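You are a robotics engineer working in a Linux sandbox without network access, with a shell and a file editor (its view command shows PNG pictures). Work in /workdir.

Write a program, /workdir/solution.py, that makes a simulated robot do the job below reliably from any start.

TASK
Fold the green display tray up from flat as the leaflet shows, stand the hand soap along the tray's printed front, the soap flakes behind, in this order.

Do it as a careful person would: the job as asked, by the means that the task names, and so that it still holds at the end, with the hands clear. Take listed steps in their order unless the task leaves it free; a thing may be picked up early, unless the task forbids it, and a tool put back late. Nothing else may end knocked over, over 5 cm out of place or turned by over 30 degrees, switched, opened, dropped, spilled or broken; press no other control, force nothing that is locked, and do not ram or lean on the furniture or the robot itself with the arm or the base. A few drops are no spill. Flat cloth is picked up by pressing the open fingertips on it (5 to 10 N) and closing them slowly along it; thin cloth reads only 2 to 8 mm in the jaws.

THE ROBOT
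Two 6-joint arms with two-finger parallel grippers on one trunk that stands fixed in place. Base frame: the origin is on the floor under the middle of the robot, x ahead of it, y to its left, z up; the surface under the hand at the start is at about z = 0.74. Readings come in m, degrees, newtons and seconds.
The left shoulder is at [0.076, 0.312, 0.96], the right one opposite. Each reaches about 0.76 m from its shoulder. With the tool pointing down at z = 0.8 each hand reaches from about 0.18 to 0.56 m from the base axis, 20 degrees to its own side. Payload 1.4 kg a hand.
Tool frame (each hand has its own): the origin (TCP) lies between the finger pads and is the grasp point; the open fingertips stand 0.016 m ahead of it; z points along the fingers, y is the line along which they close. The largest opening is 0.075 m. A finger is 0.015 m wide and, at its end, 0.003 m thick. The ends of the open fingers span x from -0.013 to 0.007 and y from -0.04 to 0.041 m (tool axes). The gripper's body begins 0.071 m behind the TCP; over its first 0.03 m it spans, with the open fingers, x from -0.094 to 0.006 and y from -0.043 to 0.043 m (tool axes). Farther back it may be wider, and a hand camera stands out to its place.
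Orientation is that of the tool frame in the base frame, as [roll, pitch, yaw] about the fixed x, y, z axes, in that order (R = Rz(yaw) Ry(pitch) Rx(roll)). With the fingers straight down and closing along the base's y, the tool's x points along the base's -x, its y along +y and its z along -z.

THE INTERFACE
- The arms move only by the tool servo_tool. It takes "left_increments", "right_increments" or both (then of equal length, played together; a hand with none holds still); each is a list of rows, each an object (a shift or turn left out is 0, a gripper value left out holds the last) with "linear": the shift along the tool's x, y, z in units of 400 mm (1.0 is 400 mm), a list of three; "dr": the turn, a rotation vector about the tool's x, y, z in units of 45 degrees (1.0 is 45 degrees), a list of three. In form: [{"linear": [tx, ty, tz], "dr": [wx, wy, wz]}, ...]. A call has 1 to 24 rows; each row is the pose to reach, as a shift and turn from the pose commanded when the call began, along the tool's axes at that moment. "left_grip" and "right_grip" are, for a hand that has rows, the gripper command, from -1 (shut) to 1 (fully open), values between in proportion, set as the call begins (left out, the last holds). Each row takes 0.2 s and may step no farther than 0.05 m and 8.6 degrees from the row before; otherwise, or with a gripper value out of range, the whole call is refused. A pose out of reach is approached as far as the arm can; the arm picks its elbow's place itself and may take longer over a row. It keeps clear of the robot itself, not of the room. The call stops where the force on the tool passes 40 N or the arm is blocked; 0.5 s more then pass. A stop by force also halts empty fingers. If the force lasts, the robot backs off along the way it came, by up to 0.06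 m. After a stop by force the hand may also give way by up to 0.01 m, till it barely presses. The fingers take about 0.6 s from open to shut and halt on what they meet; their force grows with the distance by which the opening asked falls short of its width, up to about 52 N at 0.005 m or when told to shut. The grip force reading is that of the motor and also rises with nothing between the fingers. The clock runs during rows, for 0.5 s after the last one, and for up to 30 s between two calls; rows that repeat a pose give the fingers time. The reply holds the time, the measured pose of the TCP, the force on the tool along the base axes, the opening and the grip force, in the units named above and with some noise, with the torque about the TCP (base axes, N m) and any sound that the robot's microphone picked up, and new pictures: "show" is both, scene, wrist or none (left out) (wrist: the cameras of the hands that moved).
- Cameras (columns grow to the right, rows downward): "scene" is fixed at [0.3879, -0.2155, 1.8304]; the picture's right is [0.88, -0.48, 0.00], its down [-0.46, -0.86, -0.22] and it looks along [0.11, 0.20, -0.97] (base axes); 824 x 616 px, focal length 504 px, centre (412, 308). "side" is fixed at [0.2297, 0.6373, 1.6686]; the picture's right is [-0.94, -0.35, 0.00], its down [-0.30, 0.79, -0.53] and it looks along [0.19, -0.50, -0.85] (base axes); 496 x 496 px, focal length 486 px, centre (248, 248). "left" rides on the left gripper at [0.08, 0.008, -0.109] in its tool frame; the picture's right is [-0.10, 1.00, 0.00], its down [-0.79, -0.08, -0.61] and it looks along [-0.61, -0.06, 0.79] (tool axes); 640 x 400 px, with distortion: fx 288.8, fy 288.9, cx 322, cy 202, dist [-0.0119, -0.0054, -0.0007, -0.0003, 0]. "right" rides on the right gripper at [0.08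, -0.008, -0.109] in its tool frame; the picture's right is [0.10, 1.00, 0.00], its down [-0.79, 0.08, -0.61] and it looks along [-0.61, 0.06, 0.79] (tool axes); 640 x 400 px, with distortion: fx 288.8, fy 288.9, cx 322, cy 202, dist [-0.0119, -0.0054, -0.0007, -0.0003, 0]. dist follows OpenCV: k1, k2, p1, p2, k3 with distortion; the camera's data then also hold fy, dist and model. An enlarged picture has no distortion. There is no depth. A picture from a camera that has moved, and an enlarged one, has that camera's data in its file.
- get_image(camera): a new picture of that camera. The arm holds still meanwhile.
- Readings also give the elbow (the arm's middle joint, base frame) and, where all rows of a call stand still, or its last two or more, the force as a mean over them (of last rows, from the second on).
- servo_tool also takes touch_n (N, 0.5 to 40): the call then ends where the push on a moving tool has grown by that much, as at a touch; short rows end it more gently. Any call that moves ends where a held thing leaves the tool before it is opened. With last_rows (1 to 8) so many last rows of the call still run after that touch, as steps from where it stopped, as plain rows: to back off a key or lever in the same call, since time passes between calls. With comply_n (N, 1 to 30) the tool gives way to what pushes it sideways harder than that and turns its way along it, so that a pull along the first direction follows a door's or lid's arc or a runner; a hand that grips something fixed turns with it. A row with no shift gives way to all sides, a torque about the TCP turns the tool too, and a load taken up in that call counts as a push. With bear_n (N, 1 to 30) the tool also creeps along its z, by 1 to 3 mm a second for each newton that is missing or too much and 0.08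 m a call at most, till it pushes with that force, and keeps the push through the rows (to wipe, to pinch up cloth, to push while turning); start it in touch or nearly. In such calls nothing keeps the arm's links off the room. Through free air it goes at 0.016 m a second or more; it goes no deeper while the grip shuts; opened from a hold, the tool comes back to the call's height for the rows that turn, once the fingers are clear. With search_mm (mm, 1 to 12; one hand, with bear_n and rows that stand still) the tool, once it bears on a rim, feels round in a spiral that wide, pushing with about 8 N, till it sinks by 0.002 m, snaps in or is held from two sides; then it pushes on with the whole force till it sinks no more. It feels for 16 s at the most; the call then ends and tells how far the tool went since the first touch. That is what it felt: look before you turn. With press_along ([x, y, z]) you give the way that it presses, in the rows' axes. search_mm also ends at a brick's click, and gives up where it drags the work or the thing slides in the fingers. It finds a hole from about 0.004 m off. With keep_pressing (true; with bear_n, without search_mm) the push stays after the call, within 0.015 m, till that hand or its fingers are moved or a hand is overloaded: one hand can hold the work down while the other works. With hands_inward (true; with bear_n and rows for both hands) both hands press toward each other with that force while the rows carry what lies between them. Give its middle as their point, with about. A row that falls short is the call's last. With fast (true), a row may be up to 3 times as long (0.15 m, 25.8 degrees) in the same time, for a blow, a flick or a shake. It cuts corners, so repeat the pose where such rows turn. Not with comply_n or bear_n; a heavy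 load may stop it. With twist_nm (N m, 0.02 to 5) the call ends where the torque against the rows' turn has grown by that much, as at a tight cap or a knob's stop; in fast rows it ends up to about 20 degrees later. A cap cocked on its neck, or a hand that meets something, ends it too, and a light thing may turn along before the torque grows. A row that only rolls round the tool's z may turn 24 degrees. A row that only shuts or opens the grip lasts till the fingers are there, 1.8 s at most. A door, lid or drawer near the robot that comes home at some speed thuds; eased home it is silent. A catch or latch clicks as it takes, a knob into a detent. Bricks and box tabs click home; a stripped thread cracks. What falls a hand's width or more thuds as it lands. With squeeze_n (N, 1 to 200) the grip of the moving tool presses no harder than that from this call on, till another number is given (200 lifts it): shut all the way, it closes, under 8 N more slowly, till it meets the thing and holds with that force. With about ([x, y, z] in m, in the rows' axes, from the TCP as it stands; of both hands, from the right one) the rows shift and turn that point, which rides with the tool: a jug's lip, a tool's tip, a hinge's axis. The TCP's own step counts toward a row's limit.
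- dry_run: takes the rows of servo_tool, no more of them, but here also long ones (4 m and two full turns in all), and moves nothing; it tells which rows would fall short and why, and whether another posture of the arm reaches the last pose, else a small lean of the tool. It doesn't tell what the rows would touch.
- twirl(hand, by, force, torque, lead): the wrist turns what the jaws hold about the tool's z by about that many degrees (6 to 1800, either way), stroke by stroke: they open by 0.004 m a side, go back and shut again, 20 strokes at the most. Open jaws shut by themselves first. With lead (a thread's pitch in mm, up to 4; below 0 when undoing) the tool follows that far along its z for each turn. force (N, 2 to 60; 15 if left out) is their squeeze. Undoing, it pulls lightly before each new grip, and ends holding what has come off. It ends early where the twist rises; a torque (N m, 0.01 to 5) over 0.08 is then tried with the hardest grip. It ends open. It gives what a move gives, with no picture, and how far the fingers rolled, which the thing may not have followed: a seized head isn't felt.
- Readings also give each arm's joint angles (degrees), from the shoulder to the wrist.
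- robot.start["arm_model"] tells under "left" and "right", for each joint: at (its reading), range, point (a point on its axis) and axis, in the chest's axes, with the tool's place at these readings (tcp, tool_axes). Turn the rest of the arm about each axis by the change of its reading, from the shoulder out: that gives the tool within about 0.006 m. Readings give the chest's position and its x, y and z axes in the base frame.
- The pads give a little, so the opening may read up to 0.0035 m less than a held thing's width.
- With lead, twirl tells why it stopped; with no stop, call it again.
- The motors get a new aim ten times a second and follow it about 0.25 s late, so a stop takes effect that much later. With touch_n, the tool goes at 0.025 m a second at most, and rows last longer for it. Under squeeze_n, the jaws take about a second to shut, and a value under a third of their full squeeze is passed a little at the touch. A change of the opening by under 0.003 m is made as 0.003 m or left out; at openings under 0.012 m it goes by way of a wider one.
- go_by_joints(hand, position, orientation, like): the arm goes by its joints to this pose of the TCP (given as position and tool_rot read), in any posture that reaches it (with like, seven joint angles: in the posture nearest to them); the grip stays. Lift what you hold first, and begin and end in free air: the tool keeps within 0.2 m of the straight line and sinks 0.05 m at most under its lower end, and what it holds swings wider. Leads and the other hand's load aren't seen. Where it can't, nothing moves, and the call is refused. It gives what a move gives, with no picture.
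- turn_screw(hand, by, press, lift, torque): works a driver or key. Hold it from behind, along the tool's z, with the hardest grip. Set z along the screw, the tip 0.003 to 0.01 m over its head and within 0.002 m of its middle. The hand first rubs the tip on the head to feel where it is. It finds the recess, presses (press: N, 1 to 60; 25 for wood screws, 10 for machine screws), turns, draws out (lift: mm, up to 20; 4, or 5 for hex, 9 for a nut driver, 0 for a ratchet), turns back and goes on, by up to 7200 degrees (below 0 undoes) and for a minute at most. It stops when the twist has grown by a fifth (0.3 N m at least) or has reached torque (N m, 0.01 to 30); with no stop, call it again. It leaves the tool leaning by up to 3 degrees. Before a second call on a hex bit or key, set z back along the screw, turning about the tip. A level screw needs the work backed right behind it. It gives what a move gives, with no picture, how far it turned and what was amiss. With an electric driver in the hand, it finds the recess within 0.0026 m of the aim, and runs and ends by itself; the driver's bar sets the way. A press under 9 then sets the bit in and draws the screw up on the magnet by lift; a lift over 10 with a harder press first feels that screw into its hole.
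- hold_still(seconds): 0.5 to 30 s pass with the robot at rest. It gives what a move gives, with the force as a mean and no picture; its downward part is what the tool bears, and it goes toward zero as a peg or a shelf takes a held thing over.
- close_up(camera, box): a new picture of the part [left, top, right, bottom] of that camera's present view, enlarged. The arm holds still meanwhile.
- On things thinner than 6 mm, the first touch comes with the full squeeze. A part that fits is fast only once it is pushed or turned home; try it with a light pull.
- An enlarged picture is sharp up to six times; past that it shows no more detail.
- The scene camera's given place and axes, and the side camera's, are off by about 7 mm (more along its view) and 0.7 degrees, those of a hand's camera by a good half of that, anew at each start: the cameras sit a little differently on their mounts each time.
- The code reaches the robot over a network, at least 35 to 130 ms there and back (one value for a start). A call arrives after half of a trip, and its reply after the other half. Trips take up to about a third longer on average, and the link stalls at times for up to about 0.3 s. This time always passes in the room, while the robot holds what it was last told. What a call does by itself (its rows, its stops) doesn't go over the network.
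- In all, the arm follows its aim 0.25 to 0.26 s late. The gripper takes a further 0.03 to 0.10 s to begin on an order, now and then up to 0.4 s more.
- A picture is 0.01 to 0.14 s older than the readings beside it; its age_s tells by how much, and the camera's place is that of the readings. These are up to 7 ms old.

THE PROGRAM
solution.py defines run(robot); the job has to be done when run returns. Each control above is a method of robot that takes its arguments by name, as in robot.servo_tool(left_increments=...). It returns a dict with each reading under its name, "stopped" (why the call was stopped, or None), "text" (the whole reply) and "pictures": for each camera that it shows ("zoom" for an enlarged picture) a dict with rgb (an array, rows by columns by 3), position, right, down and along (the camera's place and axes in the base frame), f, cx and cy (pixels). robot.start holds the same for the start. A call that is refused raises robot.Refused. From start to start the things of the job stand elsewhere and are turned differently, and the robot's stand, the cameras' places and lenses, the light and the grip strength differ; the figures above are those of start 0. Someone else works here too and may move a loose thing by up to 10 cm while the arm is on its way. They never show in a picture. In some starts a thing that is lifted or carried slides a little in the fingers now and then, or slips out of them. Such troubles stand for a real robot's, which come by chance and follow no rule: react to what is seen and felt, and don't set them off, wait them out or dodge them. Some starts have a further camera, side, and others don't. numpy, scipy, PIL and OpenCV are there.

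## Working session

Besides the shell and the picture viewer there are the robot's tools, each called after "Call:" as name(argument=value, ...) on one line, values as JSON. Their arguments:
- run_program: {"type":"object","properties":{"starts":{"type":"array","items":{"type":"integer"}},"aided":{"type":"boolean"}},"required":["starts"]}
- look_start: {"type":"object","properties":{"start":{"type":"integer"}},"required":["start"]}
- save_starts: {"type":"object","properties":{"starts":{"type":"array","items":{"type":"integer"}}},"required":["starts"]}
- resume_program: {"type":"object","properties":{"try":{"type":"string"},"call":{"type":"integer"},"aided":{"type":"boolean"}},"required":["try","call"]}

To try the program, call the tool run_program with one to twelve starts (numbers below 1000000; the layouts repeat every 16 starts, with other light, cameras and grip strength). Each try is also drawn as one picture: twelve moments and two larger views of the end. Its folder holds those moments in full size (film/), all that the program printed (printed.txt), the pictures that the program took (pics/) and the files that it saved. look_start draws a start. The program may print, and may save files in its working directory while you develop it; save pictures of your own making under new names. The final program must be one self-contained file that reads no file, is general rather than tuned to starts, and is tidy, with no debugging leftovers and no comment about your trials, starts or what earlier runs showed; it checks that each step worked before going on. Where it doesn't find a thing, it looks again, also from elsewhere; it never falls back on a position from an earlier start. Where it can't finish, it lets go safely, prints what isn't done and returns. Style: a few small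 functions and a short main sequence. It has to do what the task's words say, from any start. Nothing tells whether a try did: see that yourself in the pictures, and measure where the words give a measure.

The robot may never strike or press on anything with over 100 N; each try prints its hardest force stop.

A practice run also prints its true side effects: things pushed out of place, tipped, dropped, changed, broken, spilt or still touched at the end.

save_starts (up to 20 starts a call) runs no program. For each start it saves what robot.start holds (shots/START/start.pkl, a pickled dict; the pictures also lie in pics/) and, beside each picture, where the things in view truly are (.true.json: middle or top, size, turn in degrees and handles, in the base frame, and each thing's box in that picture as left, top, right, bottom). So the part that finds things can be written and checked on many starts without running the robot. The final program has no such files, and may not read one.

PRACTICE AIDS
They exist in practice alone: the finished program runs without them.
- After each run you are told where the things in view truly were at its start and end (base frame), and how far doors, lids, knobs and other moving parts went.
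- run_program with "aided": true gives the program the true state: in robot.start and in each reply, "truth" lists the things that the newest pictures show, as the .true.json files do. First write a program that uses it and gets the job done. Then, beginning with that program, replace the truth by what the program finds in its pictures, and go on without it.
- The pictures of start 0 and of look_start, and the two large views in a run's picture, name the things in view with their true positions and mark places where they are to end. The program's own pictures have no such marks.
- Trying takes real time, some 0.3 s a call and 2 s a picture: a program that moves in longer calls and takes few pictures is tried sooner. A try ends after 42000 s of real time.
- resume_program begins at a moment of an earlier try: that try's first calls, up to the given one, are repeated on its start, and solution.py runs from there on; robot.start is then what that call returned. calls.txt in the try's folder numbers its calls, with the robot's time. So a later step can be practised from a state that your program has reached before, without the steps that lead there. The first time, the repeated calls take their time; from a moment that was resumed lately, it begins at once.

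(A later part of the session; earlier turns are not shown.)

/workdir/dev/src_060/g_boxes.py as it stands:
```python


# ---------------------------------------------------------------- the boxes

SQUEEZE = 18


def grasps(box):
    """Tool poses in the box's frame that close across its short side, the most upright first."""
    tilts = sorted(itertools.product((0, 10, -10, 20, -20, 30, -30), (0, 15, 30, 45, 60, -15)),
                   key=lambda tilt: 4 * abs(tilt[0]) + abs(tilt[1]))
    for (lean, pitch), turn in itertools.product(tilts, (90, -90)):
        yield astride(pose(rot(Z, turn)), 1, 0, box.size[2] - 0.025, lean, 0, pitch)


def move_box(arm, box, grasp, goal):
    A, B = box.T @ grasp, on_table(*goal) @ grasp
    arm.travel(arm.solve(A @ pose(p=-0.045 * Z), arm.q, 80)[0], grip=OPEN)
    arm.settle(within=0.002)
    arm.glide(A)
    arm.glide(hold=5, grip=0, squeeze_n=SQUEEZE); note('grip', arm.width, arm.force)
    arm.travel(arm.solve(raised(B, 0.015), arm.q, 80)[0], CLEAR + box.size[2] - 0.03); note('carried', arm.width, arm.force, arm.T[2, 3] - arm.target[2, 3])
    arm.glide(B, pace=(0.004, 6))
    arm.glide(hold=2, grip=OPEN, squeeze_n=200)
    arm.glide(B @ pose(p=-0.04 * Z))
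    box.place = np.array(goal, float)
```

```bash
cd /workdir && cat src/g_boxes.py src/i_main.py dev/dbg.py
```

```text
# ---------------------------------------------------------------- moving boxes

SQUEEZE, GRIP_DEPTH = 18, 0.023
WEIGHTS = {'soap': 1.2, 'flakes': 2.2}
TRUNK = 0.15    # no part of a hand may come nearer to the robot than this x


def astride(hinge, way, x, z, lean=0.0, finger=0.0, pitch=0.0):
    """The tool closing across a hinge (x outward), leaning inward and pitched toward its camera.

    The point between the fingertips that is `finger` outward of their middle comes to lie at x and z.
    """
    R = rot(Y, -lean) @ rot(X, -way * pitch) @ np.c_[way * Y, way * X, -Z]
    return hinge @ pose(R, (x, 0, z) - R @ (0, way * finger, TIP))


def can_reach(arm, poses, things=(), width=OPEN):
    """Whether the arm reaches all these poses clear of the trunk, of the table and of these things."""
    for T in poses:
        q, miss = arm.posture(T)
        if miss > 0.001:
            return False
        fingers, hand = arm.parts(q, width)[:2], arm.parts(q)[2:5]
        if (np.vstack(hand)[:, [0, 2]] < (TRUNK, TABLE + 0.02)).any():
            return False
        if things and (clearance(fingers, things) < 0.003 or clearance(hand, things) < 0.012):
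            return False
    return True


class Grasp:
    """A way to take a box from above. One that leans across the jaws tilts the box as they shut."""

    def __init__(self, box, turn, pitch, lean):
        self.box, self.turn, self.pitch, self.lean = box, turn, pitch, lean
        self.width = box.size[1] if turn % 180 else box.size[0]
        self.cost = abs(pitch) + 6 * abs(lean) + 25 * (self.width > box.size[1])
        self.hold = astride(pose(rot(Z, turn)), 1, 0, box.size[2] / 2 - GRIP_DEPTH, 0, 0, pitch)

    def at(self, back=0.0):
        x, z = self.lean / 8000 - back * sind(self.lean), back * cosd(self.lean) - abs(self.lean) / 10000
        frame = self.box.T @ pose(rot(Z, self.turn))
        return astride(frame, 1, x, self.box.size[2] / 2 - GRIP_DEPTH + z, self.lean, 0, self.pitch)


def grasps(world, box):
    """The arms and grasps that can take a box where it stands, the nearer arm and the most upright grasps first."""
    choices = itertools.product((90, -90, 0, 180), (0, 15, 30, 45, 55, -15, -30), (0, 8, -8, 20, -20, 27, -27, 33, -33))
    choices = sorted((Grasp(box, *choice) for choice in choices), key=lambda grasp: grasp.cost)
    for side in sorted(SIGNS, key=lambda side: -side * box.T[1, 3]):
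        arm = world.arms[side]
        for grasp in choices:
            if grasp.width < OPEN - 0.01 and can_reach(arm, [grasp.at(), grasp.at(0.05)], world.things_but(box)):
                yield arm, grasp


def rise_needed(parts, things):
    """By how much some parts have to be lifted to be well clear of the table and of these things."""
    for rise in np.arange(-0.15, 0.2, 0.005):
        if np.vstack(parts)[:, 2].min() + rise > TABLE + 0.02 and clearance([p + rise * Z for p in parts], things) > 0.02:
            break
    return rise


def hover(world, box, goal):
    """A box's pose above a goal, clear of what stands round it."""
    corners = apply(goal @ inv(box.T), box.corners())
    return raised(goal, rise_needed([corners], world.things_but(box)))


def can_put(world, arm, grasp, goal):
    poses = [T @ grasp.hold for T in (goal, hover(world, grasp.box, goal))]
    return can_reach(arm, poses, world.things_but(grasp.box), grasp.width + 0.014)


def take(world, arm, grasp):
    box = grasp.box
    arm.other.travel(ASIDE)
    arm.go(grasp.at(0.055), grip=OPEN)
    peek(world, arm, box)
    arm.settle(grasp.at(0.035))
    arm.glide(grasp.at(), pace=(0.008, 6))
    if np.linalg.norm(arm.lag) > 0.008:
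        raise Trouble('the fingers did not get round a box')
    arm.glide(hold=5, grip=0, squeeze_n=SQUEEZE)
    note('  grip', grasp.turn, grasp.pitch, grasp.lean, arm.width)
    if abs(arm.width - grasp.width) > 0.005:
        raise Trouble('a box was not gripped squarely')
    box.give_to(arm, arm.T @ inv(grasp.hold))
    arm.load = WEIGHTS[box.kind]


def carry(world, arm, box, goal):
    """Take the held box to above a goal, no higher than the things on the way ask for."""
    things, T = world.things_but(box), hover(world, box, goal) @ inv(box.local)
    start, end = arm.aim + arm.offset, arm.posture(T, lever=0.05)[0]
    way, heights = [start + (end - start) * s for s in np.linspace(0, 1, 15)], []
    for q in way:
        tool = arm.chain(q)[0]
        parts = arm.parts(q)[:5] + [apply(tool @ inv(arm.T), box.corners())]
        heights.append(tool[2, 3] - TABLE + rise_needed(parts, things))
    heights = [max(heights[max(k - 1, 0):k + 2]) for k in range(len(way))]
    arm.swing(*arm.lifted(start, heights[0])[1:], *[arm.lifted(q, h)[-1] for q, h in zip(way, heights)], end)


def steer(arm, box, goal, **options):
    """Move the held box to a pose."""
    if arm.width < box.size[1] - 0.008:
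        raise Trouble('a box slipped from the fingers')
    arm.glide(goal @ inv(box.local), **options)


def release(arm, box, holder):
    box.give_to(holder)
    arm.load, T = 0, arm.target
    arm.glide(hold=2, grip=min(arm.width + 0.016, OPEN), squeeze_n=200)
    arm.swing(*arm.lifted(arm.aim + arm.offset, T[2, 3] - TABLE + 0.055)[1:])


def set_down(world, arm, box, goal):
    """Stand the held box on the table."""
    carry(world, arm, box, goal)
    peek(world, arm, box)
    steer(arm, box, raised(goal, -0.002), pace=(0.005, 4))
    release(arm, box, None)
    box.give_to(None, goal)


def free_spots(world, arm, box, free=None):
    """Poses on the open table for a box, with its long side toward the arm, the handiest first.

    With `free`, each cell's distance from the work, they lie near the box; without it, near the tray.
    """
    near = box.T[:3, 3]
    if free is None:
        free, near = gaps(GRID, world.tray) - 0.05, (0.45, 0.25 * arm.side, TABLE)
    radius = np.linalg.norm(box.size[:2]) / 2
    outward = GRID[..., :2] - arm.points[0, :2]
    reach = np.linalg.norm(outward, axis=-1)
    space = np.min([gaps(GRID, other) for other in world.things_but(box)], 0)
    spare = np.minimum.reduce([world.room - 0.012, free, space - 0.03]) - radius
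    cost = (np.linalg.norm(GRID - near, axis=-1) / 3 + 3 * np.maximum(np.abs(reach - 0.37) - 0.08, 0)
            - 2 * np.minimum(spare, 0.02) + 10 * (spare < 0))
    for _ in range(6):
        k = np.unravel_index(cost.argmin(), cost.shape)
        if spare[k] >= 0:
            yield standing(box.kind, *GRID[k][:2], np.degrees(np.arctan2(*outward[k][::-1])))
        cost[np.linalg.norm(GRID - GRID[k], axis=-1) < 0.04] += 1


def move_aside(world, box, free=None):
    """Stand a box where it is out of the way and easy to take again."""
    for arm, grasp in itertools.islice(grasps(world, box), 12):
        for spot, turn in itertools.product(free_spots(world, arm, box, free), (0, 180)):
            if can_put(world, arm, grasp, spot @ pose(rot(Z, turn))):
                note('  aside', box.kind, box.T[:2, 3], spot[:2, 3])
                take(world, arm, grasp)
                return set_down(world, arm, box, spot @ pose(rot(Z, turn)))
    raise Trouble(f'there is no way to move the {box.kind} aside')


# ---------------------------------------------------------------- filling the tray

SHELF = {'soap': [(0.0325, -0.067), (0.0325, 0), (0.0325, 0.067)], 'flakes': [(-0.03, 0.051), (-0.03, -0.051)]}


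def berth(tray, kind, k, inset=0.0):
    """Where a box belongs: the soap along the front, the flakes behind."""
    x, y = SHELF[kind][k] - inset * np.sign(SHELF[kind][k])
    return tray.T @ pose(rot(Z, 90), (x * tray.front, y, CARD + SIZES[kind][2] / 2))


def in_berth(world, kind, k):
    """The box that stands in a berth, if there is one."""
    goal = berth(world.tray, kind, k)
    for box in world.boxes:
        if box.kind == kind and apart(box.T, goal)[0] < 0.012 and abs(wrap(yaw_of(box.T) - yaw_of(goal), 180)) < 10:
            return box


def stand_in_tray(world, kind, k):
    """Put the nearest free box of a kind into a berth; one that cannot go there in one move is brought nearer."""
    tray, placed = world.tray, [in_berth(world, kind, j) for j in range(COUNTS[kind])]
    boxes = [box for box in world.boxes if box.kind == kind and box not in placed]
    if not boxes:
        raise Trouble(f'no more {kind} can be found')
    box = min(boxes, key=lambda box: apart(box.T, tray.T)[0])
    for (arm, grasp), turn in itertools.product(itertools.islice(grasps(world, box), 12), (0, 180)):
        if abs(grasp.lean) < 10 and can_put(world, arm, grasp, berth(tray, kind, k) @ pose(rot(Z, turn))):
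            take(world, arm, grasp)
            return lower_in(world, arm, box, lambda inset: berth(tray, kind, k, inset) @ pose(rot(Z, turn)))
    move_aside(world, box)


def lower_in(world, arm, box, goal):
    """Lower the held box well clear of the walls, then slide it up to them."""
    carry(world, arm, box, goal(0.004))
    peek(world, arm, world.tray, box)
    steer(arm, box, hover(world, box, goal(0.004)))
    arm.settle()
    steer(arm, box, raised(goal(0.004), WALL + 0.007), pace=(0.008, 4))
    peek(world, arm, world.tray, box)
    for height in (WALL + 0.005, WALL - 0.015, 0.004):
        steer(arm, box, raised(goal(0.004), height), pace=(0.006, 4))
        note('  lag', (arm.lag * 1000).round(1))
        if arm.lag[2] > 0.008:
            raise Trouble('a box caught on the way into the tray')
        arm.settle()
    steer(arm, box, raised(goal(0), 0.002))
    steer(arm, box, raised(goal(0), -0.003), pace=(0.003, 4))
    release(arm, box, world.tray)
    box.give_to(world.tray, goal(0))
    peek(world, arm, box, world.tray)


# ---------------------------------------------------------------- the job

WALL_UP, EAR_IN = 78, 65
TRIES = 14


def wall_is_up(world, side):
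    return world.tray['wall', side] > WALL_UP


def front_is_known(world):
    return world.tray.front


def ears_are_in(world, end):
    return all(world.tray['ear', side, end] > EAR_IN for side in SIGNS)


def end_is_closed(world, end):
    return world.tray['outer', end] > 80 and world.tray['top', end] + world.tray['inner', end] > 155


JOB = [('raise the near wall', wall_is_up, raise_wall, -1),
       ('raise the far wall', wall_is_up, raise_wall, 1),
       ('find the printed front', front_is_known, find_front),
       ('fold the left ears in', ears_are_in, fold_ears, 1),
       ('fold the right ears in', ears_are_in, fold_ears, -1),
       ('roll the left end over', end_is_closed, close_end, 1),
       ('roll the right end over', end_is_closed, close_end, -1)]
JOB += [(f'stand {kind} box {k + 1} in the tray', in_berth, stand_in_tray, kind, k)
        for kind, count in COUNTS.items() for k in range(count)]


def let_go(world):
    """Stand a box that is still held on the table, open both hands and lift them off the work."""
    for arm in world.arms.values():
        arm.contact = TIP * Z
        for box in [box for box in world.boxes if box.holder is arm]:
            spot = next(free_spots(world, arm, box), None)
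            if arm.width > box.size[1] - 0.008 and spot is not None:
                flip = 180 * (abs(wrap(yaw_of(spot) - yaw_of(box.T))) > 90)
                set_down(world, arm, box, spot @ pose(rot(Z, flip)))
            else:
                world.boxes.remove(box)
        arm.load = 0
        arm.swing(arm.q, grip=min(arm.width + 0.02, OPEN), squeeze_n=200, hold=2)
        arm.swing(*arm.lifted(arm.q, 0.12))


def attempt(world, step, *arguments):
    """Carry out a step; tells whether it went without trouble."""
    try:
        step(world, *arguments)
        return True
    except (Trouble, world.robot.Refused) as trouble:
        print('Trouble:', trouble)
        if step is not let_go:
            any(attempt(world, let_go) for _ in range(3))
        return False


def next_step(world):
    return next((entry for entry in JOB if not entry[1](world, *entry[3:])), None)


def work(world):
    """Look the work over and do the first thing that is not done, until all is or one thing will not go."""
    tries = dict.fromkeys(JOB, 0)
    while any(attempt(world, survey) for _ in range(2)) and (entry := next_step(world)) and tries[entry] < TRIES:
        tries[entry] += 1
        note('==', entry[0])
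        attempt(world, *entry[2:])


def run(robot):
    world = World(robot)
    for arm in world.arms.values():
        arm.get_in_step()
    if any(attempt(world, explore) for _ in range(4)):
        work(world)
    undone = JOB[JOB.index(next_step(world)):] if next_step(world) else []
    print('Not done: ' + '; '.join(entry[0] for entry in undone) if undone else 'The tray is folded and filled.')


np.set_printoptions(precision=4, suppress=True, linewidth=200)
import pickle,os,time
HANDS=('left','right'); SIDE={'left':1,'right':-1}
def note(*a): print(*a)
def tr(r):
    t=r['truth']; return t['things'] if isinstance(t,dict) else t
def true_place(t):
    x=[x for x in t if x['name']=='green display tray'][0]
    return [*x['centre'][:2],(x['yaw']+180)%180-90]
def true_boxes(t):
    return [Box(k,pose(rot(Z,x['yaw']),x['centre'])) for x in t if x['name'].endswith('box') for k in ['soap' if 'hand' in x['name'] else 'flakes']]
def box_error(b,B):
    t=min([c for c in B if c.kind==b.kind] or [b],key=lambda c:apart(c.T,b.T)[0])
    return np.r_[(b.T-t.T)[:3,3]*1000,wrap(yaw_of(b.T)-yaw_of(t.T),180)].round(1)
class Counted:
    def __init__(s,robot,n=0): s.__dict__.update(r=robot,n=n,start=robot.start,Refused=robot.Refused,truth={},last=None)
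    def __getattr__(s,name):
        f=getattr(s.r,name)
        def call(**k):
            s.n+=1; r=f(**k)
            if name=='get_image' and r.get('truth'):
                s.last=tr(r)
                for x in s.last:
                    if not x['name'].endswith('box'): s.truth[x['name']]=x
            return r
        return call
def flapname(n,front):
    w=n.split()[3:]; s={'front':front,'back':-front}; e={'left':-front,'right':front}
    if w[0] in s: return ('wall',s[w[0]])
    if w[-1]=='ear': return ('ear',s[w[1]],e[w[0]])
    return ({'outer':'outer','wall':'top','inner':'inner'}[w[1]],e[w[0]])
def short(f): return f[0][0].upper()+''.join('+' if k>0 else '-' for k in f[1:])
def true_tray(world):
    t=world.robot.truth; x=t.get('green display tray')
    if not x: return None
    y=x['yaw']+90; ref=world.tray.place[2]; T=Tray([*x['centre'][:2],ref+wrap(y-ref,180)]); T.front=-1 if abs(wrap(y-ref))<90 else 1
    for x in t.values():
        if 'now' in x: T.angles[FLAPS.index(flapname(x['name'],T.front))]=x['now']
    return T
def state(world):
    t,T=world.tray,true_tray(world); s='%.3f,%.3f,%.0f'%tuple(t.place)
    if T: s+=' err %.0f,%.0f,%.1f'%tuple((t.place-T.place)*(1000,1000,1))
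    for f in FLAPS:
        if abs(t[f])>=3 or T and abs(T[f])>=3: s+=' %s%.0f'%(short(f),t[f])+('/%.0f'%T[f] if T else '')
    return s
def save(world,tag):
    st=dict(n=world.robot.n,world={k:v for k,v in world.__dict__.items() if k!='robot'})
    robots=[a.__dict__.pop('robot') for a in world.arms.values()]; rep=[a.__dict__.pop('reply') for a in world.arms.values()]
    pickle.dump(st,open(tag+'.pkl','wb'))
    for a,r,q in zip(world.arms.values(),robots,rep): a.robot,a.reply=r,q
class Un(pickle.Unpickler):
    def find_class(s,m,n): return globals()[n] if n in('Arm','Tray','Box') else super().find_class(m,n)
def restore(robot,path):
    st=Un(open('/workdir/runs/'+path+'.pkl','rb')).load(); w=World.__new__(World); w.__dict__.update(st['world']); w.robot=Counted(robot,st['n'])
    for a in w.arms.values(): a.robot=w.robot
    return w
import sys,types
_m=sys.modules['solmod']=types.ModuleType('solmod')
for _c in (Arm,Tray,Box): _c.__module__='solmod'; setattr(_m,_c.__name__,_c)
_survey,_peek,_fit,_run,_explore,_steer=survey,peek,fit,run,explore,steer
T0=time.time()
def survey(world):
    save(world,'pre%d'%world.robot.n); n=world.robot.n
    _survey(world); B=true_boxes(world.robot.last or [])
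    print('[%d] %ds'%(n,time.time()-T0),state(world),*[b.kind[0]+str(box_error(b,B)) for b in world.boxes if B and b.holder])
def explore(world):
    _explore(world); print('edge %.3f'%world.edge,*[b.kind[0]+str(b.T[:2,3].round(2)) for b in world.boxes]); world.robot.n
def fit(*a):
    global SHARE
    SHARE=_fit(*a); return SHARE
def peek(world,arm,*things):
    n=world.robot.n+1; p0=world.tray.place.copy(); b0=[t.shift.copy() for t in things if t.kind!='tray']
    try: return _peek(world,arm,*things)
    finally:
        d=(apply(arm.T,TIP*Z)-apply(arm.chain(arm.reading+arm.usual_offset)[0],TIP*Z))*1000
        print('  peek',n,arm.name[0],'%.2f'%SHARE,'tip',d.round(1),'tray',((world.tray.place-p0)*(1000,1000,1)).round(1),*[((t.shift-b)*np.repeat([1000,1],3)).round(1) for t,b in zip([t for t in things if t.kind!='tray'],b0)])
RESUME=None
def run(robot):
    if RESUME: return work(restore(robot,RESUME))
    _run(Counted(robot))
```

```bash
cd /workdir && cat src/h_fold.py
```

```text
# ---------------------------------------------------------------- making room

def wall_place(world):
    """Where the long walls are raised: aslant, so that one hand can lean far to both sides."""
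    x = max(0.37, world.edge + 0.11)
    return np.array([x, 0, np.copysign(30 + 250 * (x - 0.37), world.tray.place[2])])


def end_place(world):
    return np.array([max(0.38, world.edge + 0.085), 0, 0])


def free_of_work(world, route):
    """How far each spot of the table is from where the tray goes along a route and the hands work on it."""
    tray, taken = world.tray, np.zeros(GRID.shape[:2], np.uint8)
    outline = apply(inv(tray.T), tray.corners()) * (1.15, 1.08, 1)
    places = [tray.place] + route
    areas = [np.vstack([apply(on_table(*(a + (b - a) * s)), outline) for s in (k / 4, k / 4 + 0.25)])
             for a, b in zip(places, places[1:]) for k in range(4)]
    areas += [apply(on_table(*place), cuboid((-0.19, 0.19), (-0.2, 0.2), [0])) for place in route]
    areas += [apply(on_table(*route[-1]), cuboid((-0.12, 0.13), (-0.45, 0.45), [0]))]
    for area in areas:
        cv2.fillConvexPoly(taken, cv2.convexHull(np.c_[cells(area)[::-1]].astype(np.int32)), 1)
    return depth_in(1 - taken)


def ready(world, *route):
    """Whether the tray stands at the first of some places with room for the work at all; else do a part of that."""
    free = free_of_work(world, list(route))
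    in_the_way = [box for box in world.boxes if free[cells(box.corners())].min() == 0]
    if in_the_way:
        move_aside(world, min(in_the_way, key=lambda box: box.T[0, 3]), free - 0.01)
    elif (np.abs(world.tray.place - route[0]) > (0.025, 0.025, 8)).any():
        drag(world, route[0])
    else:
        return True


def approach(world, arm, T, grip):
    arm.go(T, grip=grip)
    peek(world, arm, world.tray)


def pin(arm, T, force):
    arm.settle(raised(T, 0.015), 0.002)
    arm.glide(T, (T, -force * Z), pace=(0.005, 6))


def unpin(arm, height):
    T = arm.target
    arm.glide((T, 0), (raised(T, height), 0))


def drag(world, goal):
    """Press two fingertips on the tray's floor and slide it to a goal."""
    tray, sides = world.tray, sorted(SIGNS, key=lambda side: -side * (world.tray.place[2] + goal[2]))
    for pitch, side in itertools.product((0, 10, 20), sides):
        arm, touch = world.arms[side], astride(pose(rot(Z, 90), (-0.02, 0.04 * side, 0)), 1, 0, CARD, 0, 0, pitch)
        if can_reach(arm, [tray.T @ touch, raised(tray.T @ touch, 0.08), on_table(*goal) @ touch]):
            break
    else:
        raise Trouble('the tray is out of reach')
    arm.other.travel(ASIDE)
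    approach(world, arm, raised(tray.T @ touch, 0.08), grip=OPEN)
    pin(arm, tray.T @ touch, 12)
    pull = (on_table(*goal) - tray.T)[:3, 3]
    arm.glide(on_table(*goal) @ touch, push=-12 * Z + 4 * pull / max(np.linalg.norm(pull), 0.02), pace=(0.01, 4))
    tray.place = goal.copy()
    unpin(arm, 0.06)


# ---------------------------------------------------------------- the long walls

def stroke(arm, hinge, way, span, top):
    """Pin the card with one fingertip, catch the flap's edge with the other and rock the hand to bend the crease."""
    inset = OPEN - span - 0.007

    def at(lean, width=OPEN, lift=0.0):
        return astride(hinge, way, -inset, lift, lean, -width / 2)

    arm.settle(at(-2, lift=0.012), 0.002)
    arm.contact = np.array([0, -way * 0.018, TIP])
    arm.glide(at(-2), (at(-2), -17 * Z), pace=(0.004, 6))
    arm.glide(at(-2, span + inset - 0.003), hold=3, grip=span + inset - 0.003, squeeze_n=22)
    arm.glide(at(0, arm.width), at(4, arm.width), at(top, arm.width - 0.003), pace=(0.02, 2), grip=0.04, squeeze_n=11)
    arm.robot.hold_still(seconds=5)
    arm.glide(at(8), push=-14 * Z, pace=(0.02, 4), grip=OPEN, squeeze_n=200)
    arm.glide((at(-2), -3 * Z), (at(-2, lift=0.012), 0))
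    arm.contact = TIP * Z


def most_lean(arm, at, limit):
    """The largest lean, up to a limit of either sign, for which the arm reaches at(lean) clear of the trunk."""
    return next((lean for lean in np.linspace(limit, 0, 11) if can_reach(arm, [at(lean)])), 0)


def grip_wall(arm, hinge, way, angle, lean):
    """Slip a finger under a wall that has begun to rise and shut the hand on its faces; tells at what radius."""
    edge = WALL * np.array([cosd(angle), sind(angle)])
    depth = min(0.018, edge[1] / cosd(lean))
    x, z = edge + depth * np.array([sind(lean), -cosd(lean)])
    near = min(0.03, depth * cosd(angle - lean) / sind(angle - lean) + 0.008)
    under = astride(hinge, way, x + 0.012, z, lean, 0.025)
    arm.glide(under @ pose(p=-(depth + 0.012) * Z), grip=0.05)
    arm.settle(within=0.002)
    arm.glide(under, pace=(0.008, 6))
    arm.glide(astride(hinge, way, x + 0.002, z, lean, near / 2), grip=near, hold=2)
    arm.glide(hold=4, grip=0, squeeze_n=45)
    if not 0.001 < arm.width < 0.005:
        raise Trouble('a wall was not gripped')
    return WALL - depth


def raise_wall(world, side):
    """Bend a long wall up till a finger fits under it; then pinch it and roll it well past upright."""
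    tray, place = world.tray, wall_place(world)
    if not ready(world, place, end_place(world)):
        return
    arm, angle = world.arms[np.sign(place[2])], tray['wall', side]
    way, frame = arm.side * side, pose(np.c_[side * X, side * Y, Z], (side * HALF_WIDTH, 0.06 * arm.side, CARD))
    out = most_lean(arm, lambda lean: astride(tray.T @ frame, way, 0.065, 0.03, lean, 0.025), -20)
    arm.other.travel(ASIDE)
    approach(world, arm, astride(tray.T @ frame, way, 0.02, 0.075), grip=OPEN)
    if angle - out < 40:
        top = most_lean(arm, lambda lean: astride(tray.T @ frame, way, -0.016, 0, lean, -0.03), min(45, 16 + 2 * angle))
        tray.hoped = {('wall', side): angle + 9}
        return stroke(arm, tray.T @ frame, way, WALL, top)
    tray.hoped, out = {('wall', side): 84}, max(out, min(0, angle - 55))
    radius = grip_wall(arm, tray.T @ frame, way, angle, out)

    def at(lean):
        return astride(tray.T @ frame, way, -radius * sind(lean), radius * cosd(lean), lean)

    arm.glide(at(out), push=-4 * Z, hold=3)
    tray.place = place
    top = most_lean(arm, at, 50 if angle < 65 else 55)
    arm.glide(at(out), push=-2 * Z)
    arm.glide(*map(at, np.linspace(out, top, 9)), push=-9 * Z, pace=(0.01, 7))
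    arm.robot.hold_still(seconds=15)
    arm.glide(*map(at, np.linspace(top, -3, 9)), push=-3 * Z)
    arm.glide(arm.T, push=0, grip=0.05, squeeze_n=200, hold=2)
    arm.glide(arm.target @ pose(p=-0.04 * Z))


# ---------------------------------------------------------------- the ears and the ends

def end_frame(tray, end, across, along=HALF_LENGTH, z=0.0):
    return tray.T @ pose(np.c_[end * Y, -end * X, Z], (across, end * along, z))


def hold_floor(world, end, back):
    """Pin the floor with the other hand's shut fingers, `back` from the middle and leaning away from an end."""
    def at(z):
        return astride(end_frame(world.tray, end, -0.02, -back), end, 0, z, 25)

    arm = world.arms[-end]
    arm.other.travel(ASIDE)
    approach(world, arm, at(0.09), grip=0)
    pin(arm, at(CARD), 18)
    return arm


def fold_ear(world, arm, side, end):
    """Sweep an ear inward with one finger and pinch it flat against its wall."""
    tray = world.tray

    def at(x, y, z=0.026, width=0.045):
        hinge = tray.T @ pose(np.c_[side * X, side * Y, Z], (side * HALF_WIDTH, end * y, 0))
        return astride(hinge, side * end, WALL * cosd(tray['wall', side]) + x, z, 0, -width / 2, 38)

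    approach(world, arm, at(0.022, 0.15, 0.075), grip=0.045)
    arm.settle(at(0.022, 0.15, 0.065), 0.003)
    out, tray.hoped['ear', side, end] = WALL * cosd(tray['wall', side]), 88
    arm.glide(at(0.022, 0.15), at(-0.012, 0.15), at(-0.027, 0.132), at(-0.03, 0.105), at(-0.024, 0.072), pace=(0.01, 6))
    arm.glide(at(-out, 0.072, width=0), hold=5, grip=0, squeeze_n=25)
    note('  ear', arm.width)
    pinched = arm.width
    arm.glide(at(-out - 0.068, 0.072, width=0.068), grip=0.068, squeeze_n=200, pace=(0.012, 6))
    arm.glide(raised(arm.target, 0.05))
    if pinched < 0.005:
        raise Trouble('an ear was missed')


def fold_ears(world, end):
    if ready(world, end_place(world)):
        holder = hold_floor(world, end, 0.045)
        for side in SIGNS[::-1]:
            if world.tray['ear', side, end] < EAR_IN:
                fold_ear(world, holder.other, side, end)
        unpin(holder, 0.07)


def close_end(world, end):
    """Crease an end flap till a finger fits under it; then roll it over the ears and lock it."""
    tray, arm = world.tray, world.arms[end]
    if not ready(world, end_place(world)):
        return
    if tray['outer', end] + tray['top', end] + tray['inner', end] < 13:
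        arm.other.travel(ASIDE)
        approach(world, arm, astride(end_frame(tray, end, -0.003, TOP_HINGE), end, 0.02, 0.075), grip=OPEN)
        tray.hoped = {('inner', end): tray['inner', end] + 10}
        return stroke(arm, end_frame(tray, end, -0.003, TOP_HINGE, CARD), end, FLAP_END - TOP_HINGE, 27)
    holder = hold_floor(world, end, 0.01)
    approach(world, arm, finger_at(tray, end, 128, 50, 44, 0)[0], grip=0)
    tray.hoped = {('outer', end): 90, ('top', end): 85, ('inner', end): 95}
    roll_end(arm, tray, end)
    lock_end(holder, tray, end)


def finger_at(tray, end, x, z, lean, across=28, push=(0, 0)):
    """A shut hand leaning outward, at millimetres from an end's lower crease, and its push."""
    hinge = end_frame(tray, end, across / 1000)
    return astride(hinge, end, x / 1000, z / 1000, -lean), hinge[:3, :3] @ (push[0], 0, push[1])


def roll_end(arm, tray, end):
    """Plough under an end flap, carry it up and over, and stay pressing on its top."""
    def through(*points, pace):
        arm.glide(*[finger_at(tray, end, *point) for point in points], pace=(pace, 6))

    arm.settle(finger_at(tray, end, 128, 30, 44, 0)[0], 0.002)
    through((125, 4, 44, 0), (103, 4, 44, 0), pace=0.008)
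    through((96, 25, 44, 0), (76, 52, 46, 10), (41, 71, 54, 20), (3, 76, 65, 28, (-2, 0)), pace=0.01)
    through((-8, 68, 72, 28, (-5, -2)), (-13, 62, 72, 28, (-5, -6)), (-13, 58, 72, 28, (-4, -16)), pace=0.005)


def lock_end(arm, tray, end):
    """While the other hand presses on its top, pinch the inner wall toward the outer till the tabs click home."""
    hinge, presser = end_frame(tray, end, -0.02), arm.other

    def at(x, z, width, down=0, lean=0):
        return astride(hinge, end, x / 1000, z / 1000, lean, width / 2000, 35), -down * Z

    def press(force):
        presser.glide(push=hinge[:3, :3] @ (-3, 0, -force))

    unpin(arm, 0.07)
    arm.glide(at(-25, 95, 45, lean=10), at(10, 80, 45), pace=(0.015, 6), grip=0.045)
    arm.settle(within=0.002)
    arm.glide(at(10, 40, 45, 2), at(8, 22, 45, 3), pace=(0.008, 6))
    arm.clicks = presser.clicks = 0
    press(10)
    for x, z, width in ((4, 14, 28), (2, 12, 18)):
        arm.glide(at(x, z, width, 2), grip=width / 1000, pace=(0.004, 6), hold=2)
    press(16)
    for width in (15, 12, 0):
        arm.glide(at(1.5, 12, max(width, 9), 1), grip=width / 1000, hold=3)
    note('  lock', arm.width, arm.clicks + presser.clicks)
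    presser.glide(finger_at(tray, end, -13, 62, 72), finger_at(tray, end, 0, 90, 60))
    arm.glide(at(10, 14, 30), grip=0.03, hold=2)
    arm.glide(at(10, 80, 30))
```

```bash
cd /workdir && cat dev/lay.py dev/off.py dev/mock2.py dev/sub.py; python3 dev/lay.py 2>&1 | head -40; ls dev runs | tail -120
```

```text
exec(open('/workdir/dev/off.py').read())
def layout(n):
    T={}
    th=[]
    for f in glob.glob(f'/workdir/shots/{n}/pics/*.true.json'):
        for x in json.load(open(f))['things']:
            if 'now' in x: continue
            T[(x['name'],tuple(x['centre']))]=x
    return list(T.values())
if __name__=='__main__':
    for n in range(16):
        L=layout(n)
        print(n,' '.join('%s(%.2f,%.2f,%d)'%(x['name'].split()[-2][0] if x['name'].endswith('box') else x['name'][:5],*x['centre'][:2],wrap(x['yaw']+(90 if 'tray' in x['name'] else 0),180)) for x in sorted(L,key=lambda x:x['name'])))
import pickle,json,sys,time,glob,os
for f in sorted(glob.glob('/workdir/src/*.py')): exec(open(f).read())
exec(open('/workdir/dev/dbg.py').read())
class Fake:
    def __init__(s,n): s.start=pickle.load(open(f'/workdir/shots/{n}/start.pkl','rb'))
def offarms(n=9):
    r=Fake(n); arms={h:Arm(r,SIDE[h]) for h in HANDS}
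    for a in arms.values(): a.reading=a.aim=a.solve(pose(DOWN,[0.33,0.3*a.side,0.97]),a.q,100)[0]
    return arms
def load(path):
    d=json.load(open(path[:-4]+'.json')); d['rgb']=cv2.imread(path)[:,:,::-1]; return Picture(d)
def data(n):
    D=pickle.load(open(sorted(glob.glob(f'/workdir/runs/*_start{n}/data.pkl'))[-1],'rb'))
    class R: start=D['start']
    return D,{h:Arm(R,SIDE[h]) for h in HANDS}
def sheet(ims,cols,scale,out='/workdir/v/a.png'):
    h=max(i.shape[0] for i in ims); w=max(i.shape[1] for i in ims)
    ims=[np.pad(np.asarray(i).clip(0,255).astype(np.uint8),((0,h-i.shape[0]),(0,w-i.shape[1]),(0,0))) for i in ims]
    ims+=[ims[0]*0]*(-len(ims)%cols)
    M=np.vstack([np.hstack(ims[k:k+cols]) for k in range(0,len(ims),cols)])
    cv2.imwrite(out,cv2.resize(M,None,fx=scale,fy=scale,interpolation=cv2.INTER_AREA)[...,::-1])
STARTS=(1,3,5,6,7,10,12,13)
def pic_of(v,arms,block=True):
    if v['cam'] not in arms: return Picture(v['pic'])
    a=arms[v['cam']]; a.reading,a.width=v['reading'],v['width']; p=a.picture(v['pic']); p.arm=a; p.v=v
    if block:
        p=p.without(a.parts()[:3])
    return p
def draw(p,v,things,reach=3):
    im=np.array(v['pic']['rgb']).copy(); im[p.blocked>0]//=2
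    for t in things:
        pts,n=t.outline(p)
        if not len(n): continue
        px=p.pixels(pts()); f,iv=find_steps(p,t.kind,px,n,reach)
        for q,e in zip(px[iv],f[iv]): cv2.circle(im,(int(round(q[0])),int(round(q[1]))),1,(255,255,0) if abs(e)<1.5 else (255,0,0),-1)
    return im
def scatter(series,xl,yl,size=(700,600),grid=(0.05,0.05)):
    im=np.full((size[1],size[0],3),255,np.uint8)
    fx=lambda x:((np.asarray(x)-xl[0])/(xl[1]-xl[0])*size[0]).astype(int); fy=lambda y:((yl[1]-np.asarray(y))/(yl[1]-yl[0])*size[1]).astype(int)
    for x in np.arange(np.ceil(xl[0]/grid[0])*grid[0],xl[1],grid[0]): cv2.line(im,(int(fx(x)),0),(int(fx(x)),size[1]),(210,210,210)); cv2.putText(im,'%.3g'%round(x,6),(int(fx(x)),size[1]-4),0,0.4,(0,0,0))
    for y in np.arange(np.ceil(yl[0]/grid[1])*grid[1],yl[1],grid[1]): cv2.line(im,(0,int(fy(y))),(size[0],int(fy(y))),(210,210,210)); cv2.putText(im,'%.3g'%round(y,6),(0,int(fy(y))),0,0.4,(0,0,0))
    for x,y,c in series:
        u,v=fx(x),fy(y); ok=(u>=0)&(u<size[0])&(v>=0)&(v<size[1]); im[v[ok],u[ok]]=c
    return im
exec(open('/workdir/dev/lay.py').read().split("if __name__")[0])
EDGES={0:(.33,.68,-.66),1:(.135,.72,-.67),2:(.17,.64,-.7),3:(.23,.6,-.78),4:(.24,.63,-.75),5:(.32,.73,-.63),6:(.21,.72,-.68),7:(.19,.63,-.75),8:(.23,.75,-.65),9:(.2,.75,-.62),10:(.18,.75,-.62),11:(.25,.75,-.65),12:(.18,.6,-.78),13:(.29,.64,-.7),14:(.22,.65,-.72),15:(.28,.65,-.72)}
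LOG=[]; W=None; CUR=['']
def play(self,steps,hold=1,grip=None,**o):
    if grip is not None: self.width=max(grip,0.002) if not (o.get('squeeze_n')==SQUEEZE) else GW[0]
    if o.get('squeeze_n')==25: self.width=0.008
    for q,p in steps:
        self.command(q,p); self.reading=self.aim
        P=self.parts(); loose=[b for b in W.boxes if b.holder is not self and not(b is GW[1])]
        if loose:
            c=clearance(P,loose)
            if c<0.012 and 'stand' not in CUR[0] or c<0.002: HITS.setdefault(CUR[0],[]).append(round(c,3))
        x=np.vstack(P[2:5]); x=x[np.abs(x[:,1])<0.47]
        if len(x) and x[:,0].min()<0.14: HITS.setdefault('trunk '+CUR[0],[]).append(round(x[:,0].min(),3))
Arm.play=play; GW=[0,None]
_take=take
def take(world,arm,grasp): GW[:]=grasp.width,grasp.box; LOG.append('%s%s(%d,%d,%d)'%(grasp.box.kind[0],arm.name[0].upper(),grasp.turn,grasp.pitch,grasp.lean)); _take(world,arm,grasp)
def peek(*a): pass
def note(*a):
    if a[0]=='==': CUR[0]=a[1]
    if a[0]=='  aside': LOG.append('%s>%s'%(a[2].round(2),a[3].round(2)))
def survey(world):
    t=world.tray; CUR[0]='survey'
    for f,v in t.hoped.items(): t.angles[FLAPS.index(f)]=v
    t.hoped={}
    for arm in world.arms.values(): aim_camera(arm,t.T[:3,3],100,45,0.42)
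    GW[1]=None
def find_front(world): world.tray.front=FRONT
JOB[2]=JOB[2][:2]+(find_front,)
class Rb(Fake):
    Refused=ZeroDivisionError
    def hold_still(s,**k): pass
for n in map(int,sys.argv[1:]):
    t0=time.time(); L=layout(n); W=World(Rb(n)); HITS={}; LOG.clear()
    for a in W.arms.values(): a.reading=a.aim=ASIDE.copy()
    W.tray.place[:]=true_place(L); W.boxes=true_boxes(L); e,l,r=EDGES[n]
    x=[x for x in L if 'tray' in x['name']][0]; FRONT=-1 if abs(wrap(x['yaw']+90))<90 else 1
    W.edge=e; W.room=depth_in((GRID[...,0]>e)&(GRID[...,1]<l)&(GRID[...,1]>r)&~((GRID[...,0]>e+0.42)&(np.abs(GRID[...,1])<0.3)))
    work(W); s=next_step(W)
    print(n,'front',FRONT,'OK' if not s else 'FAIL '+s[0],'%ds'%(time.time()-t0),*LOG,{k:float(min(v)) for k,v in HITS.items()},flush=True)
def sub(p,*pairs):
    p='/workdir/'+p; s=open(p).read()
    for a,b in pairs:
        assert a in s,(p,a); s=s.replace(a,b)
    open(p,'w').write(s)
0 green(0.48,0.01,-30) s(0.68,0.29,11) s(0.48,0.30,-78) s(0.46,0.45,28) f(0.41,-0.28,-74) f(0.63,-0.31,-27)
1 green(0.29,0.05,-48) s(0.24,0.42,76) s(0.33,0.28,-4) s(0.53,0.37,-4) f(0.22,-0.22,-6) f(0.42,-0.24,-35)
2 green(0.40,-0.09,-44) s(0.37,0.27,-84) s(0.57,0.32,49) s(0.27,0.35,47) f(0.31,-0.49,79) f(0.43,-0.39,-40)
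3 green(0.45,-0.14,-38) s(0.33,0.13,2) s(0.49,0.32,-72) s(0.41,0.24,5) f(0.55,-0.44,55) f(0.33,-0.47,17)
4 green(0.47,0.00,-7) s(0.30,0.24,67) s(0.48,0.29,35) s(0.28,0.13,69) f(0.36,-0.47,-25) f(0.48,-0.44,72)
5 green(0.48,0.10,-5) s(0.56,0.49,-2) s(0.67,0.39,81) s(0.62,0.28,4) f(0.45,-0.26,82) f(0.70,-0.20,-83)
6 green(0.42,0.01,12) s(0.40,0.41,17) s(0.35,0.31,-81) s(0.60,0.11,-87) f(0.31,-0.31,38) f(0.44,-0.34,2)
7 green(0.41,-0.09,3) s(0.29,0.23,80) s(0.39,0.28,0) s(0.54,0.24,36) f(0.33,-0.37,8) f(0.55,-0.31,-80)
8 green(0.49,-0.07,-1) s(0.33,0.37,-32) s(0.49,0.28,-84) s(0.34,0.17,-36) f(0.32,-0.26,5) f(0.49,-0.41,71)
9 green(0.36,0.04,7) s(0.30,0.45,45) s(0.44,0.37,-19) s(0.54,0.29,-22) f(0.42,-0.27,-70) f(0.53,-0.17,6)
10 green(0.35,0.00,15) s(0.45,0.44,-80) s(0.26,0.31,17) s(0.41,0.23,-67) f(0.56,-0.04,62) f(0.33,-0.32,36)
11 green(0.45,-0.10,-18) s(0.42,0.41,22) s(0.54,0.29,42) s(0.64,0.24,-10) f(0.34,-0.39,41) f(0.49,-0.37,-52)
12 green(0.45,-0.10,17) s(0.42,0.28,-45) s(0.55,0.21,27) s(0.56,0.12,-78) f(0.48,-0.51,-36) f(0.54,-0.37,-57)
13 green(0.46,0.06,66) s(0.63,0.33,54) s(0.40,0.35,-80) s(0.52,0.29,26) f(0.39,-0.25,-40) f(0.71,-0.39,78)
14 green(0.36,0.01,7) s(0.28,0.32,-69) s(0.41,0.31,-35) s(0.57,0.06,57) f(0.42,-0.35,19) f(0.51,-0.21,78)
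15 green(0.51,0.07,7) s(0.41,0.36,-51) s(0.72,0.38,63) s(0.56,0.34,-78) f(0.40,-0.23,6) f(0.57,-0.24,60)
e2.py
e3.py
e4.py
e5.py
e6.py
f_fold_old.py
g_boxes_old.py
geo.py
lay.py
lib0.py
lib1.py
lib2.py
mock.py
mock2.py
mont.py
off.py
sim2.py
src_056
src_060
sub.py
t1.py
t2.py
t3.py
top.py
top2.py
x1.py
x10.py
x11.py
x12.py
x13.py
x14.py
x15.py
x16.py
x17.py
x18.py
x19.py
x2.py
x20.py
x21.py
x22.py
x23.py
x24.py
x3.py
x4.py
x5.py
x6.py
x7.py
x8.py
x9.py

runs:
002_start8
003_start9
004_start9
005_start9
006_start4
007_start4
008_start4
009_start4
010_start4
011_start4
012_start11
013_start4
014_start4
015_start4
016_start4
017_start4
018_start4
019_start4
020_start9
021_start9
022_start9
023_start9
024_start9
025_start9
026_start9
027_start20
027_start4
027_start9
028_start9
029_start9
030_start9
031_start9
032_start9
033_start9
034_start9
035_start9
036_start9
037_start9
038_start9
039_start9
040_start9
041_start9
042_start9
043_start9
044_start9
045_start9
046_start9
047_start9
048_start9
049_start9
050_start9
051_start9
052_start9
053_start9
054_start9
055_start9
056_start9
057_start9
058_start9
059_start9
060_start1
060_start10
060_start12
060_start13
060_start3
060_start5
060_start6
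060_start7
061_start9
```

```bash
cd /workdir && cat runs/061_start9/printed.txt | cut -c1-200 | head -90; ls runs/061_start9
```

```text
calibrated 0.98 [-0.3  0.9 -0.4 -0.5 -2.1  0.2] [-0.1  0.4  0.2  0.4  2.6  1. ]
  box soap [np.float64(0.88), np.float64(0.39), np.float64(0.56), np.float64(0.52), np.float64(0.41), np.float64(0.86)]
  box soap [np.float64(0.85), np.float64(0.36), np.float64(0.53), np.float64(0.44), np.float64(0.38), np.float64(0.87)]
  box soap [np.float64(0.45), np.float64(0.92), np.float64(0.93), np.float64(0.47), np.float64(0.59), np.float64(0.69)]
  box soap [np.float64(0.9), np.float64(0.43), np.float64(0.51), np.float64(0.53), np.float64(0.42), np.float64(0.73)]
  box soap [np.float64(0.85), np.float64(0.74), np.float64(0.42), np.float64(0.51), np.float64(0.45), np.float64(0.38)]
  box soap [np.float64(0.92), np.float64(0.77), np.float64(0.62), np.float64(0.68), np.float64(0.65), np.float64(0.92)]
  box flakes [np.float64(0.87), np.float64(0.61), np.float64(0.15), np.float64(0.32), np.float64(0.17), np.float64(0.28)]
  box flakes [np.float64(0.17), np.float64(0.14), np.float64(0.18), np.float64(0.37), np.float64(0.83), np.float64(0.23)]
  box flakes [np.float64(0.86), np.float64(0.57), np.float64(0.35), np.float64(0.3), np.float64(0.26), np.float64(0.4)]
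  box flakes [np.float64(0.87), np.float64(0.38), np.float64(0.25), np.float64(0.25), np.float64(0.23), np.float64(0.37)]
edge 0.195 s[0.55 0.29] s[0.44 0.37] s[0.31 0.44] f[ 0.53 -0.17] f[ 0.42 -0.28]
  tracked [np.float64(0.99)]
[33] 84s 0.365,0.030,6 err 2,-5,-0.7
== raise the near wall
  aside soap [0.3058 0.443 ] [0.305 0.52 ]
  peek 43 l 1.00 tip [-0.2 -2.1  1.2] tray [0. 0. 0.] [ 0.   5.1  0.   0.   0.  -1.2]
  grip 90 0 0 0.0518
  peek 51 l 0.98 tip [-0. -0. -0.] tray [0. 0. 0.] [ 1.7 -0.  -1.  -0.3  0.4 -0.4]
  tracked [np.float64(1.0)]
[54] 131s 0.365,0.030,6 err 2,-5,-0.7
== raise the near wall
  aside flakes [ 0.4201 -0.276 ] [ 0.42  -0.535]
  peek 65 r 0.76 tip [ 2.7 -4.1  2.6] tray [0. 0. 0.] [-7.7 -0.3  0.   0.   0.  -1. ]
  grip 90 0 0 0.055
  peek 74 r 0.80 tip [ 0. -0.  0.] tray [0. 0. 0.] [-0.   0.1 -1.5  0.1  2.3  0.3]
  tracked [np.float64(1.0)]
[77] 184s 0.365,0.030,6 err 2,-5,-0.7
== raise the near wall
  aside soap [0.4399 0.3687] [0.44 0.52]
  peek 88 l 1.00 tip [-1.8 -0.   2.1] tray [0. 0. 0.] [ 5.1 -0.2  0.   0.   0.   1.2]
  grip -90 0 0 0.0518
  peek 94 l 1.00 tip [-0.  0.  0.] tray [0. 0. 0.] [-3.5 -0.1 -2.   0.2 -0.6 -0.1]
  tracked [np.float64(1.0)]
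[97] 232s 0.365,0.029,6 err 2,-6,-0.8
== raise the near wall
  aside flakes [ 0.5261 -0.1741] [ 0.27  -0.525]
  peek 108 r 1.00 tip [2.  1.  1.9] tray [0. 0. 0.] [ 2.1 -3.3  0.   0.   0.   0.3]
  grip 90 15 0 0.055
  peek 117 r 0.94 tip [-0. -0.  0.] tray [0. 0. 0.] [-0.7  0.2 -5.7 -0.1  0.8  0.2]
  tracked [np.float64(1.0)]
[120] 282s 0.365,0.030,6 err 2,-5,-0.7
== raise the near wall
  aside soap [0.5456 0.2888] [0.38 0.61]
  peek 131 l 1.00 tip [ 1.1 -0.4  3.1] tray [0. 0. 0.] [-0.3  2.8  0.   0.   0.  -0.3]
  grip 90 15 0 0.0518
  peek 138 l 0.73 tip [0. 0. 0.] tray [0. 0. 0.] [ 1.3  0.1 -1.8 -0.  -0.2 -0.1]
  tracked [np.float64(1.0)]
[141] 329s 0.365,0.030,6 err 2,-5,-0.7
== raise the near wall
  peek 153 l 0.99 tip [ 1.6 -0.   1.4] tray [-0.2 -1.8  0. ]
  tracked [np.float64(1.0)]
[157] 367s 0.373,-0.003,8 err 1,-5,-0.1
== raise the near wall
  peek 169 l 0.98 tip [1.5 0.5 1.4] tray [-1.3 -2.3 -0.1]
  tracked [np.float64(1.01)]
[174] 404s 0.369,-0.003,10 err 1,-5,-0.2
== raise the near wall
  peek 186 l 0.98 tip [1.4 0.5 1.5] tray [-0.8 -2.3 -0.1]
  tracked [np.float64(1.0)]
[191] 441s 0.369,-0.003,10 err 1,-5,0.2
== raise the near wall
  peek 203 l 0.98 tip [1.8 0.3 1.4] tray [-0.9 -2.3 -0.1]
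  tracked [np.float64(1.0)]
[210] 479s 0.370,-0.002,10 err 2,-5,-0.7
== raise the near wall
  peek 222 l 0.98 tip [2.  0.2 1.3] tray [-1.  -2.3  0. ]
  tracked [np.float64(1.0)]
  box flakes [np.float64(0.48), np.float64(0.44), np.float64(0.46), np.float64(0.32), np.float64(0.25), np.float64(0.44)]
  box flakes [np.float64(0.44), np.float64(0.49), np.float64(0.48), np.float64(0.29), np.float64(0.43), np.float64(0.46)]
[226] 542s 0.369,-0.002,11 err 1,-5,-0.3
== raise the near wall
  aside flakes [ 0.2767 -0.4963] [ 0.27  -0.555]
  peek 250 r 0.32 tip [0. 0. 0.] tray [0. 0. 0.] [0. 0. 0. 0. 0. 0.]
Trouble: the flakes is not where it was
  tracked [np.float64(1.0)]
  box flakes [np.float64(0.46), np.float64(0.38), np.float64(0.49), np.float64(0.36), np.float64(0.79), np.float64(0.32)]
  box flakes [np.float64(0.82), np.float64(0.88), np.float64(0.79), np.float64(0.64), np.float64(0.63), np.float64(0.7)]
[254] 604s 0.369,-0.003,11 err 1,-6,-0.4
== raise the near wall
  peek 280 l 0.98 tip [1.4 0.1 1.3] tray [-0.2 -1.3  0.2]
  tracked [np.float64(1.0)]
[284] 645s 0.369,-0.003,11 err 1,-6,0.0
== raise the near wall
  peek 296 l 0.98 tip [1.6 0.2 1.5] tray [-0.7 -2.1 -0. ]
  tracked [np.float64(1.01)]
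[300] 679s 0.370,-0.003,11 err 2,-6,-0.8
== raise the near wall
  peek 312 l 0.98 tip [1.7 0.3 1.2] tray [-0.7 -2.2 -0. ]
  tracked [np.float64(1.0)]
calls.txt
film
film.png
pics
pre120.pkl
pre141.pkl
pre157.pkl
pre174.pkl
pre191.pkl
pre210.pkl
pre226.pkl
pre254.pkl
pre284.pkl
pre300.pkl
pre316.pkl
pre33.pkl
pre54.pkl
pre77.pkl
pre97.pkl
printed.txt
solution.py
```

```bash
cd /workdir && df -h . | tail -1; du -sh runs runs/061_start9; ls runs/061_start9/pics | head -12; cat runs/061_start9/pics/001*.json | head -c 900; echo; head -c 1500 runs/061_start9/calls.txt
```

```text
/dev/vda        252G  3.2G   78G   4% /
1.8G	runs
000_left.json
000_left.png
000_right.json
000_right.png
000_scene.json
000_scene.png
000_side.json
000_side.png
009_scene.json
009_scene.png
013_left.json
013_left.png

1 0.8 s go_by_joints
2 1.6 s go_by_joints
3 7.0 s servo_tool
4 7.8 s servo_tool
5 13.1 s servo_tool
6 13.9 s servo_tool
7 14.0 s get_image
8 19.4 s servo_tool
9 20.2 s servo_tool
10 20.2 s get_image
11 24.2 s servo_tool
12 24.3 s get_image
13 29.7 s servo_tool
14 30.5 s servo_tool
15 30.6 s get_image
16 34.5 s servo_tool
17 34.6 s get_image
18 39.3 s servo_tool
19 39.4 s get_image
20 43.4 s servo_tool
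21 43.4 s get_image
22 47.4 s servo_tool
23 47.5 s get_image
24 52.3 s servo_tool
25 52.4 s get_image
26 56.9 s servo_tool
27 57.0 s get_image
28 61.0 s servo_tool
29 61.0 s get_image
30 65.0 s servo_tool
31 65.1 s get_image
32 69.9 s servo_tool
33 70.0 s get_image
34 84.1 s servo_tool
35 87.3 s servo_tool
36 87.4 s get_image
37 87.5 s get_image
38 87.8 s get_image
39 93.3 s servo_tool
40 97.3 s servo_tool
41 102.7 s servo_tool
42 105.0 s servo_tool
43 105.1 s get_image
44 106.3 s servo_tool
45 107.1 s servo_tool
46 107.9 s servo_tool
47 108.7 s servo_tool
48 110.4 s servo_tool
49 113.8 s servo_tool
50 118.6 s servo_tool
51 118.7 s get_image
52 120.8 s servo_tool
53 121.9 s servo_tool
54 123.5 s servo_tool
55 128.9 s servo_tool
56 131.3 s servo_tool
57 136.7 s servo_tool
58 140.6 s servo_tool
59 140.7 s get_image
60 140.8 s get_image
61 141.1 s get_image
62 146.6 s servo_tool
63 150.6 s servo_tool
64 154.6 s servo_tool
65 154.6 s get_image
66 155.8 s servo_tool
67 156.6 s servo_tool
68 157.4 s servo_tool
69 158.2 s servo_tool
70 159.9 s servo_tool
71 163.1 s servo_tool
72 168.6 cat: 'runs/061_start9/pics/001*.json': No such file or directory
```

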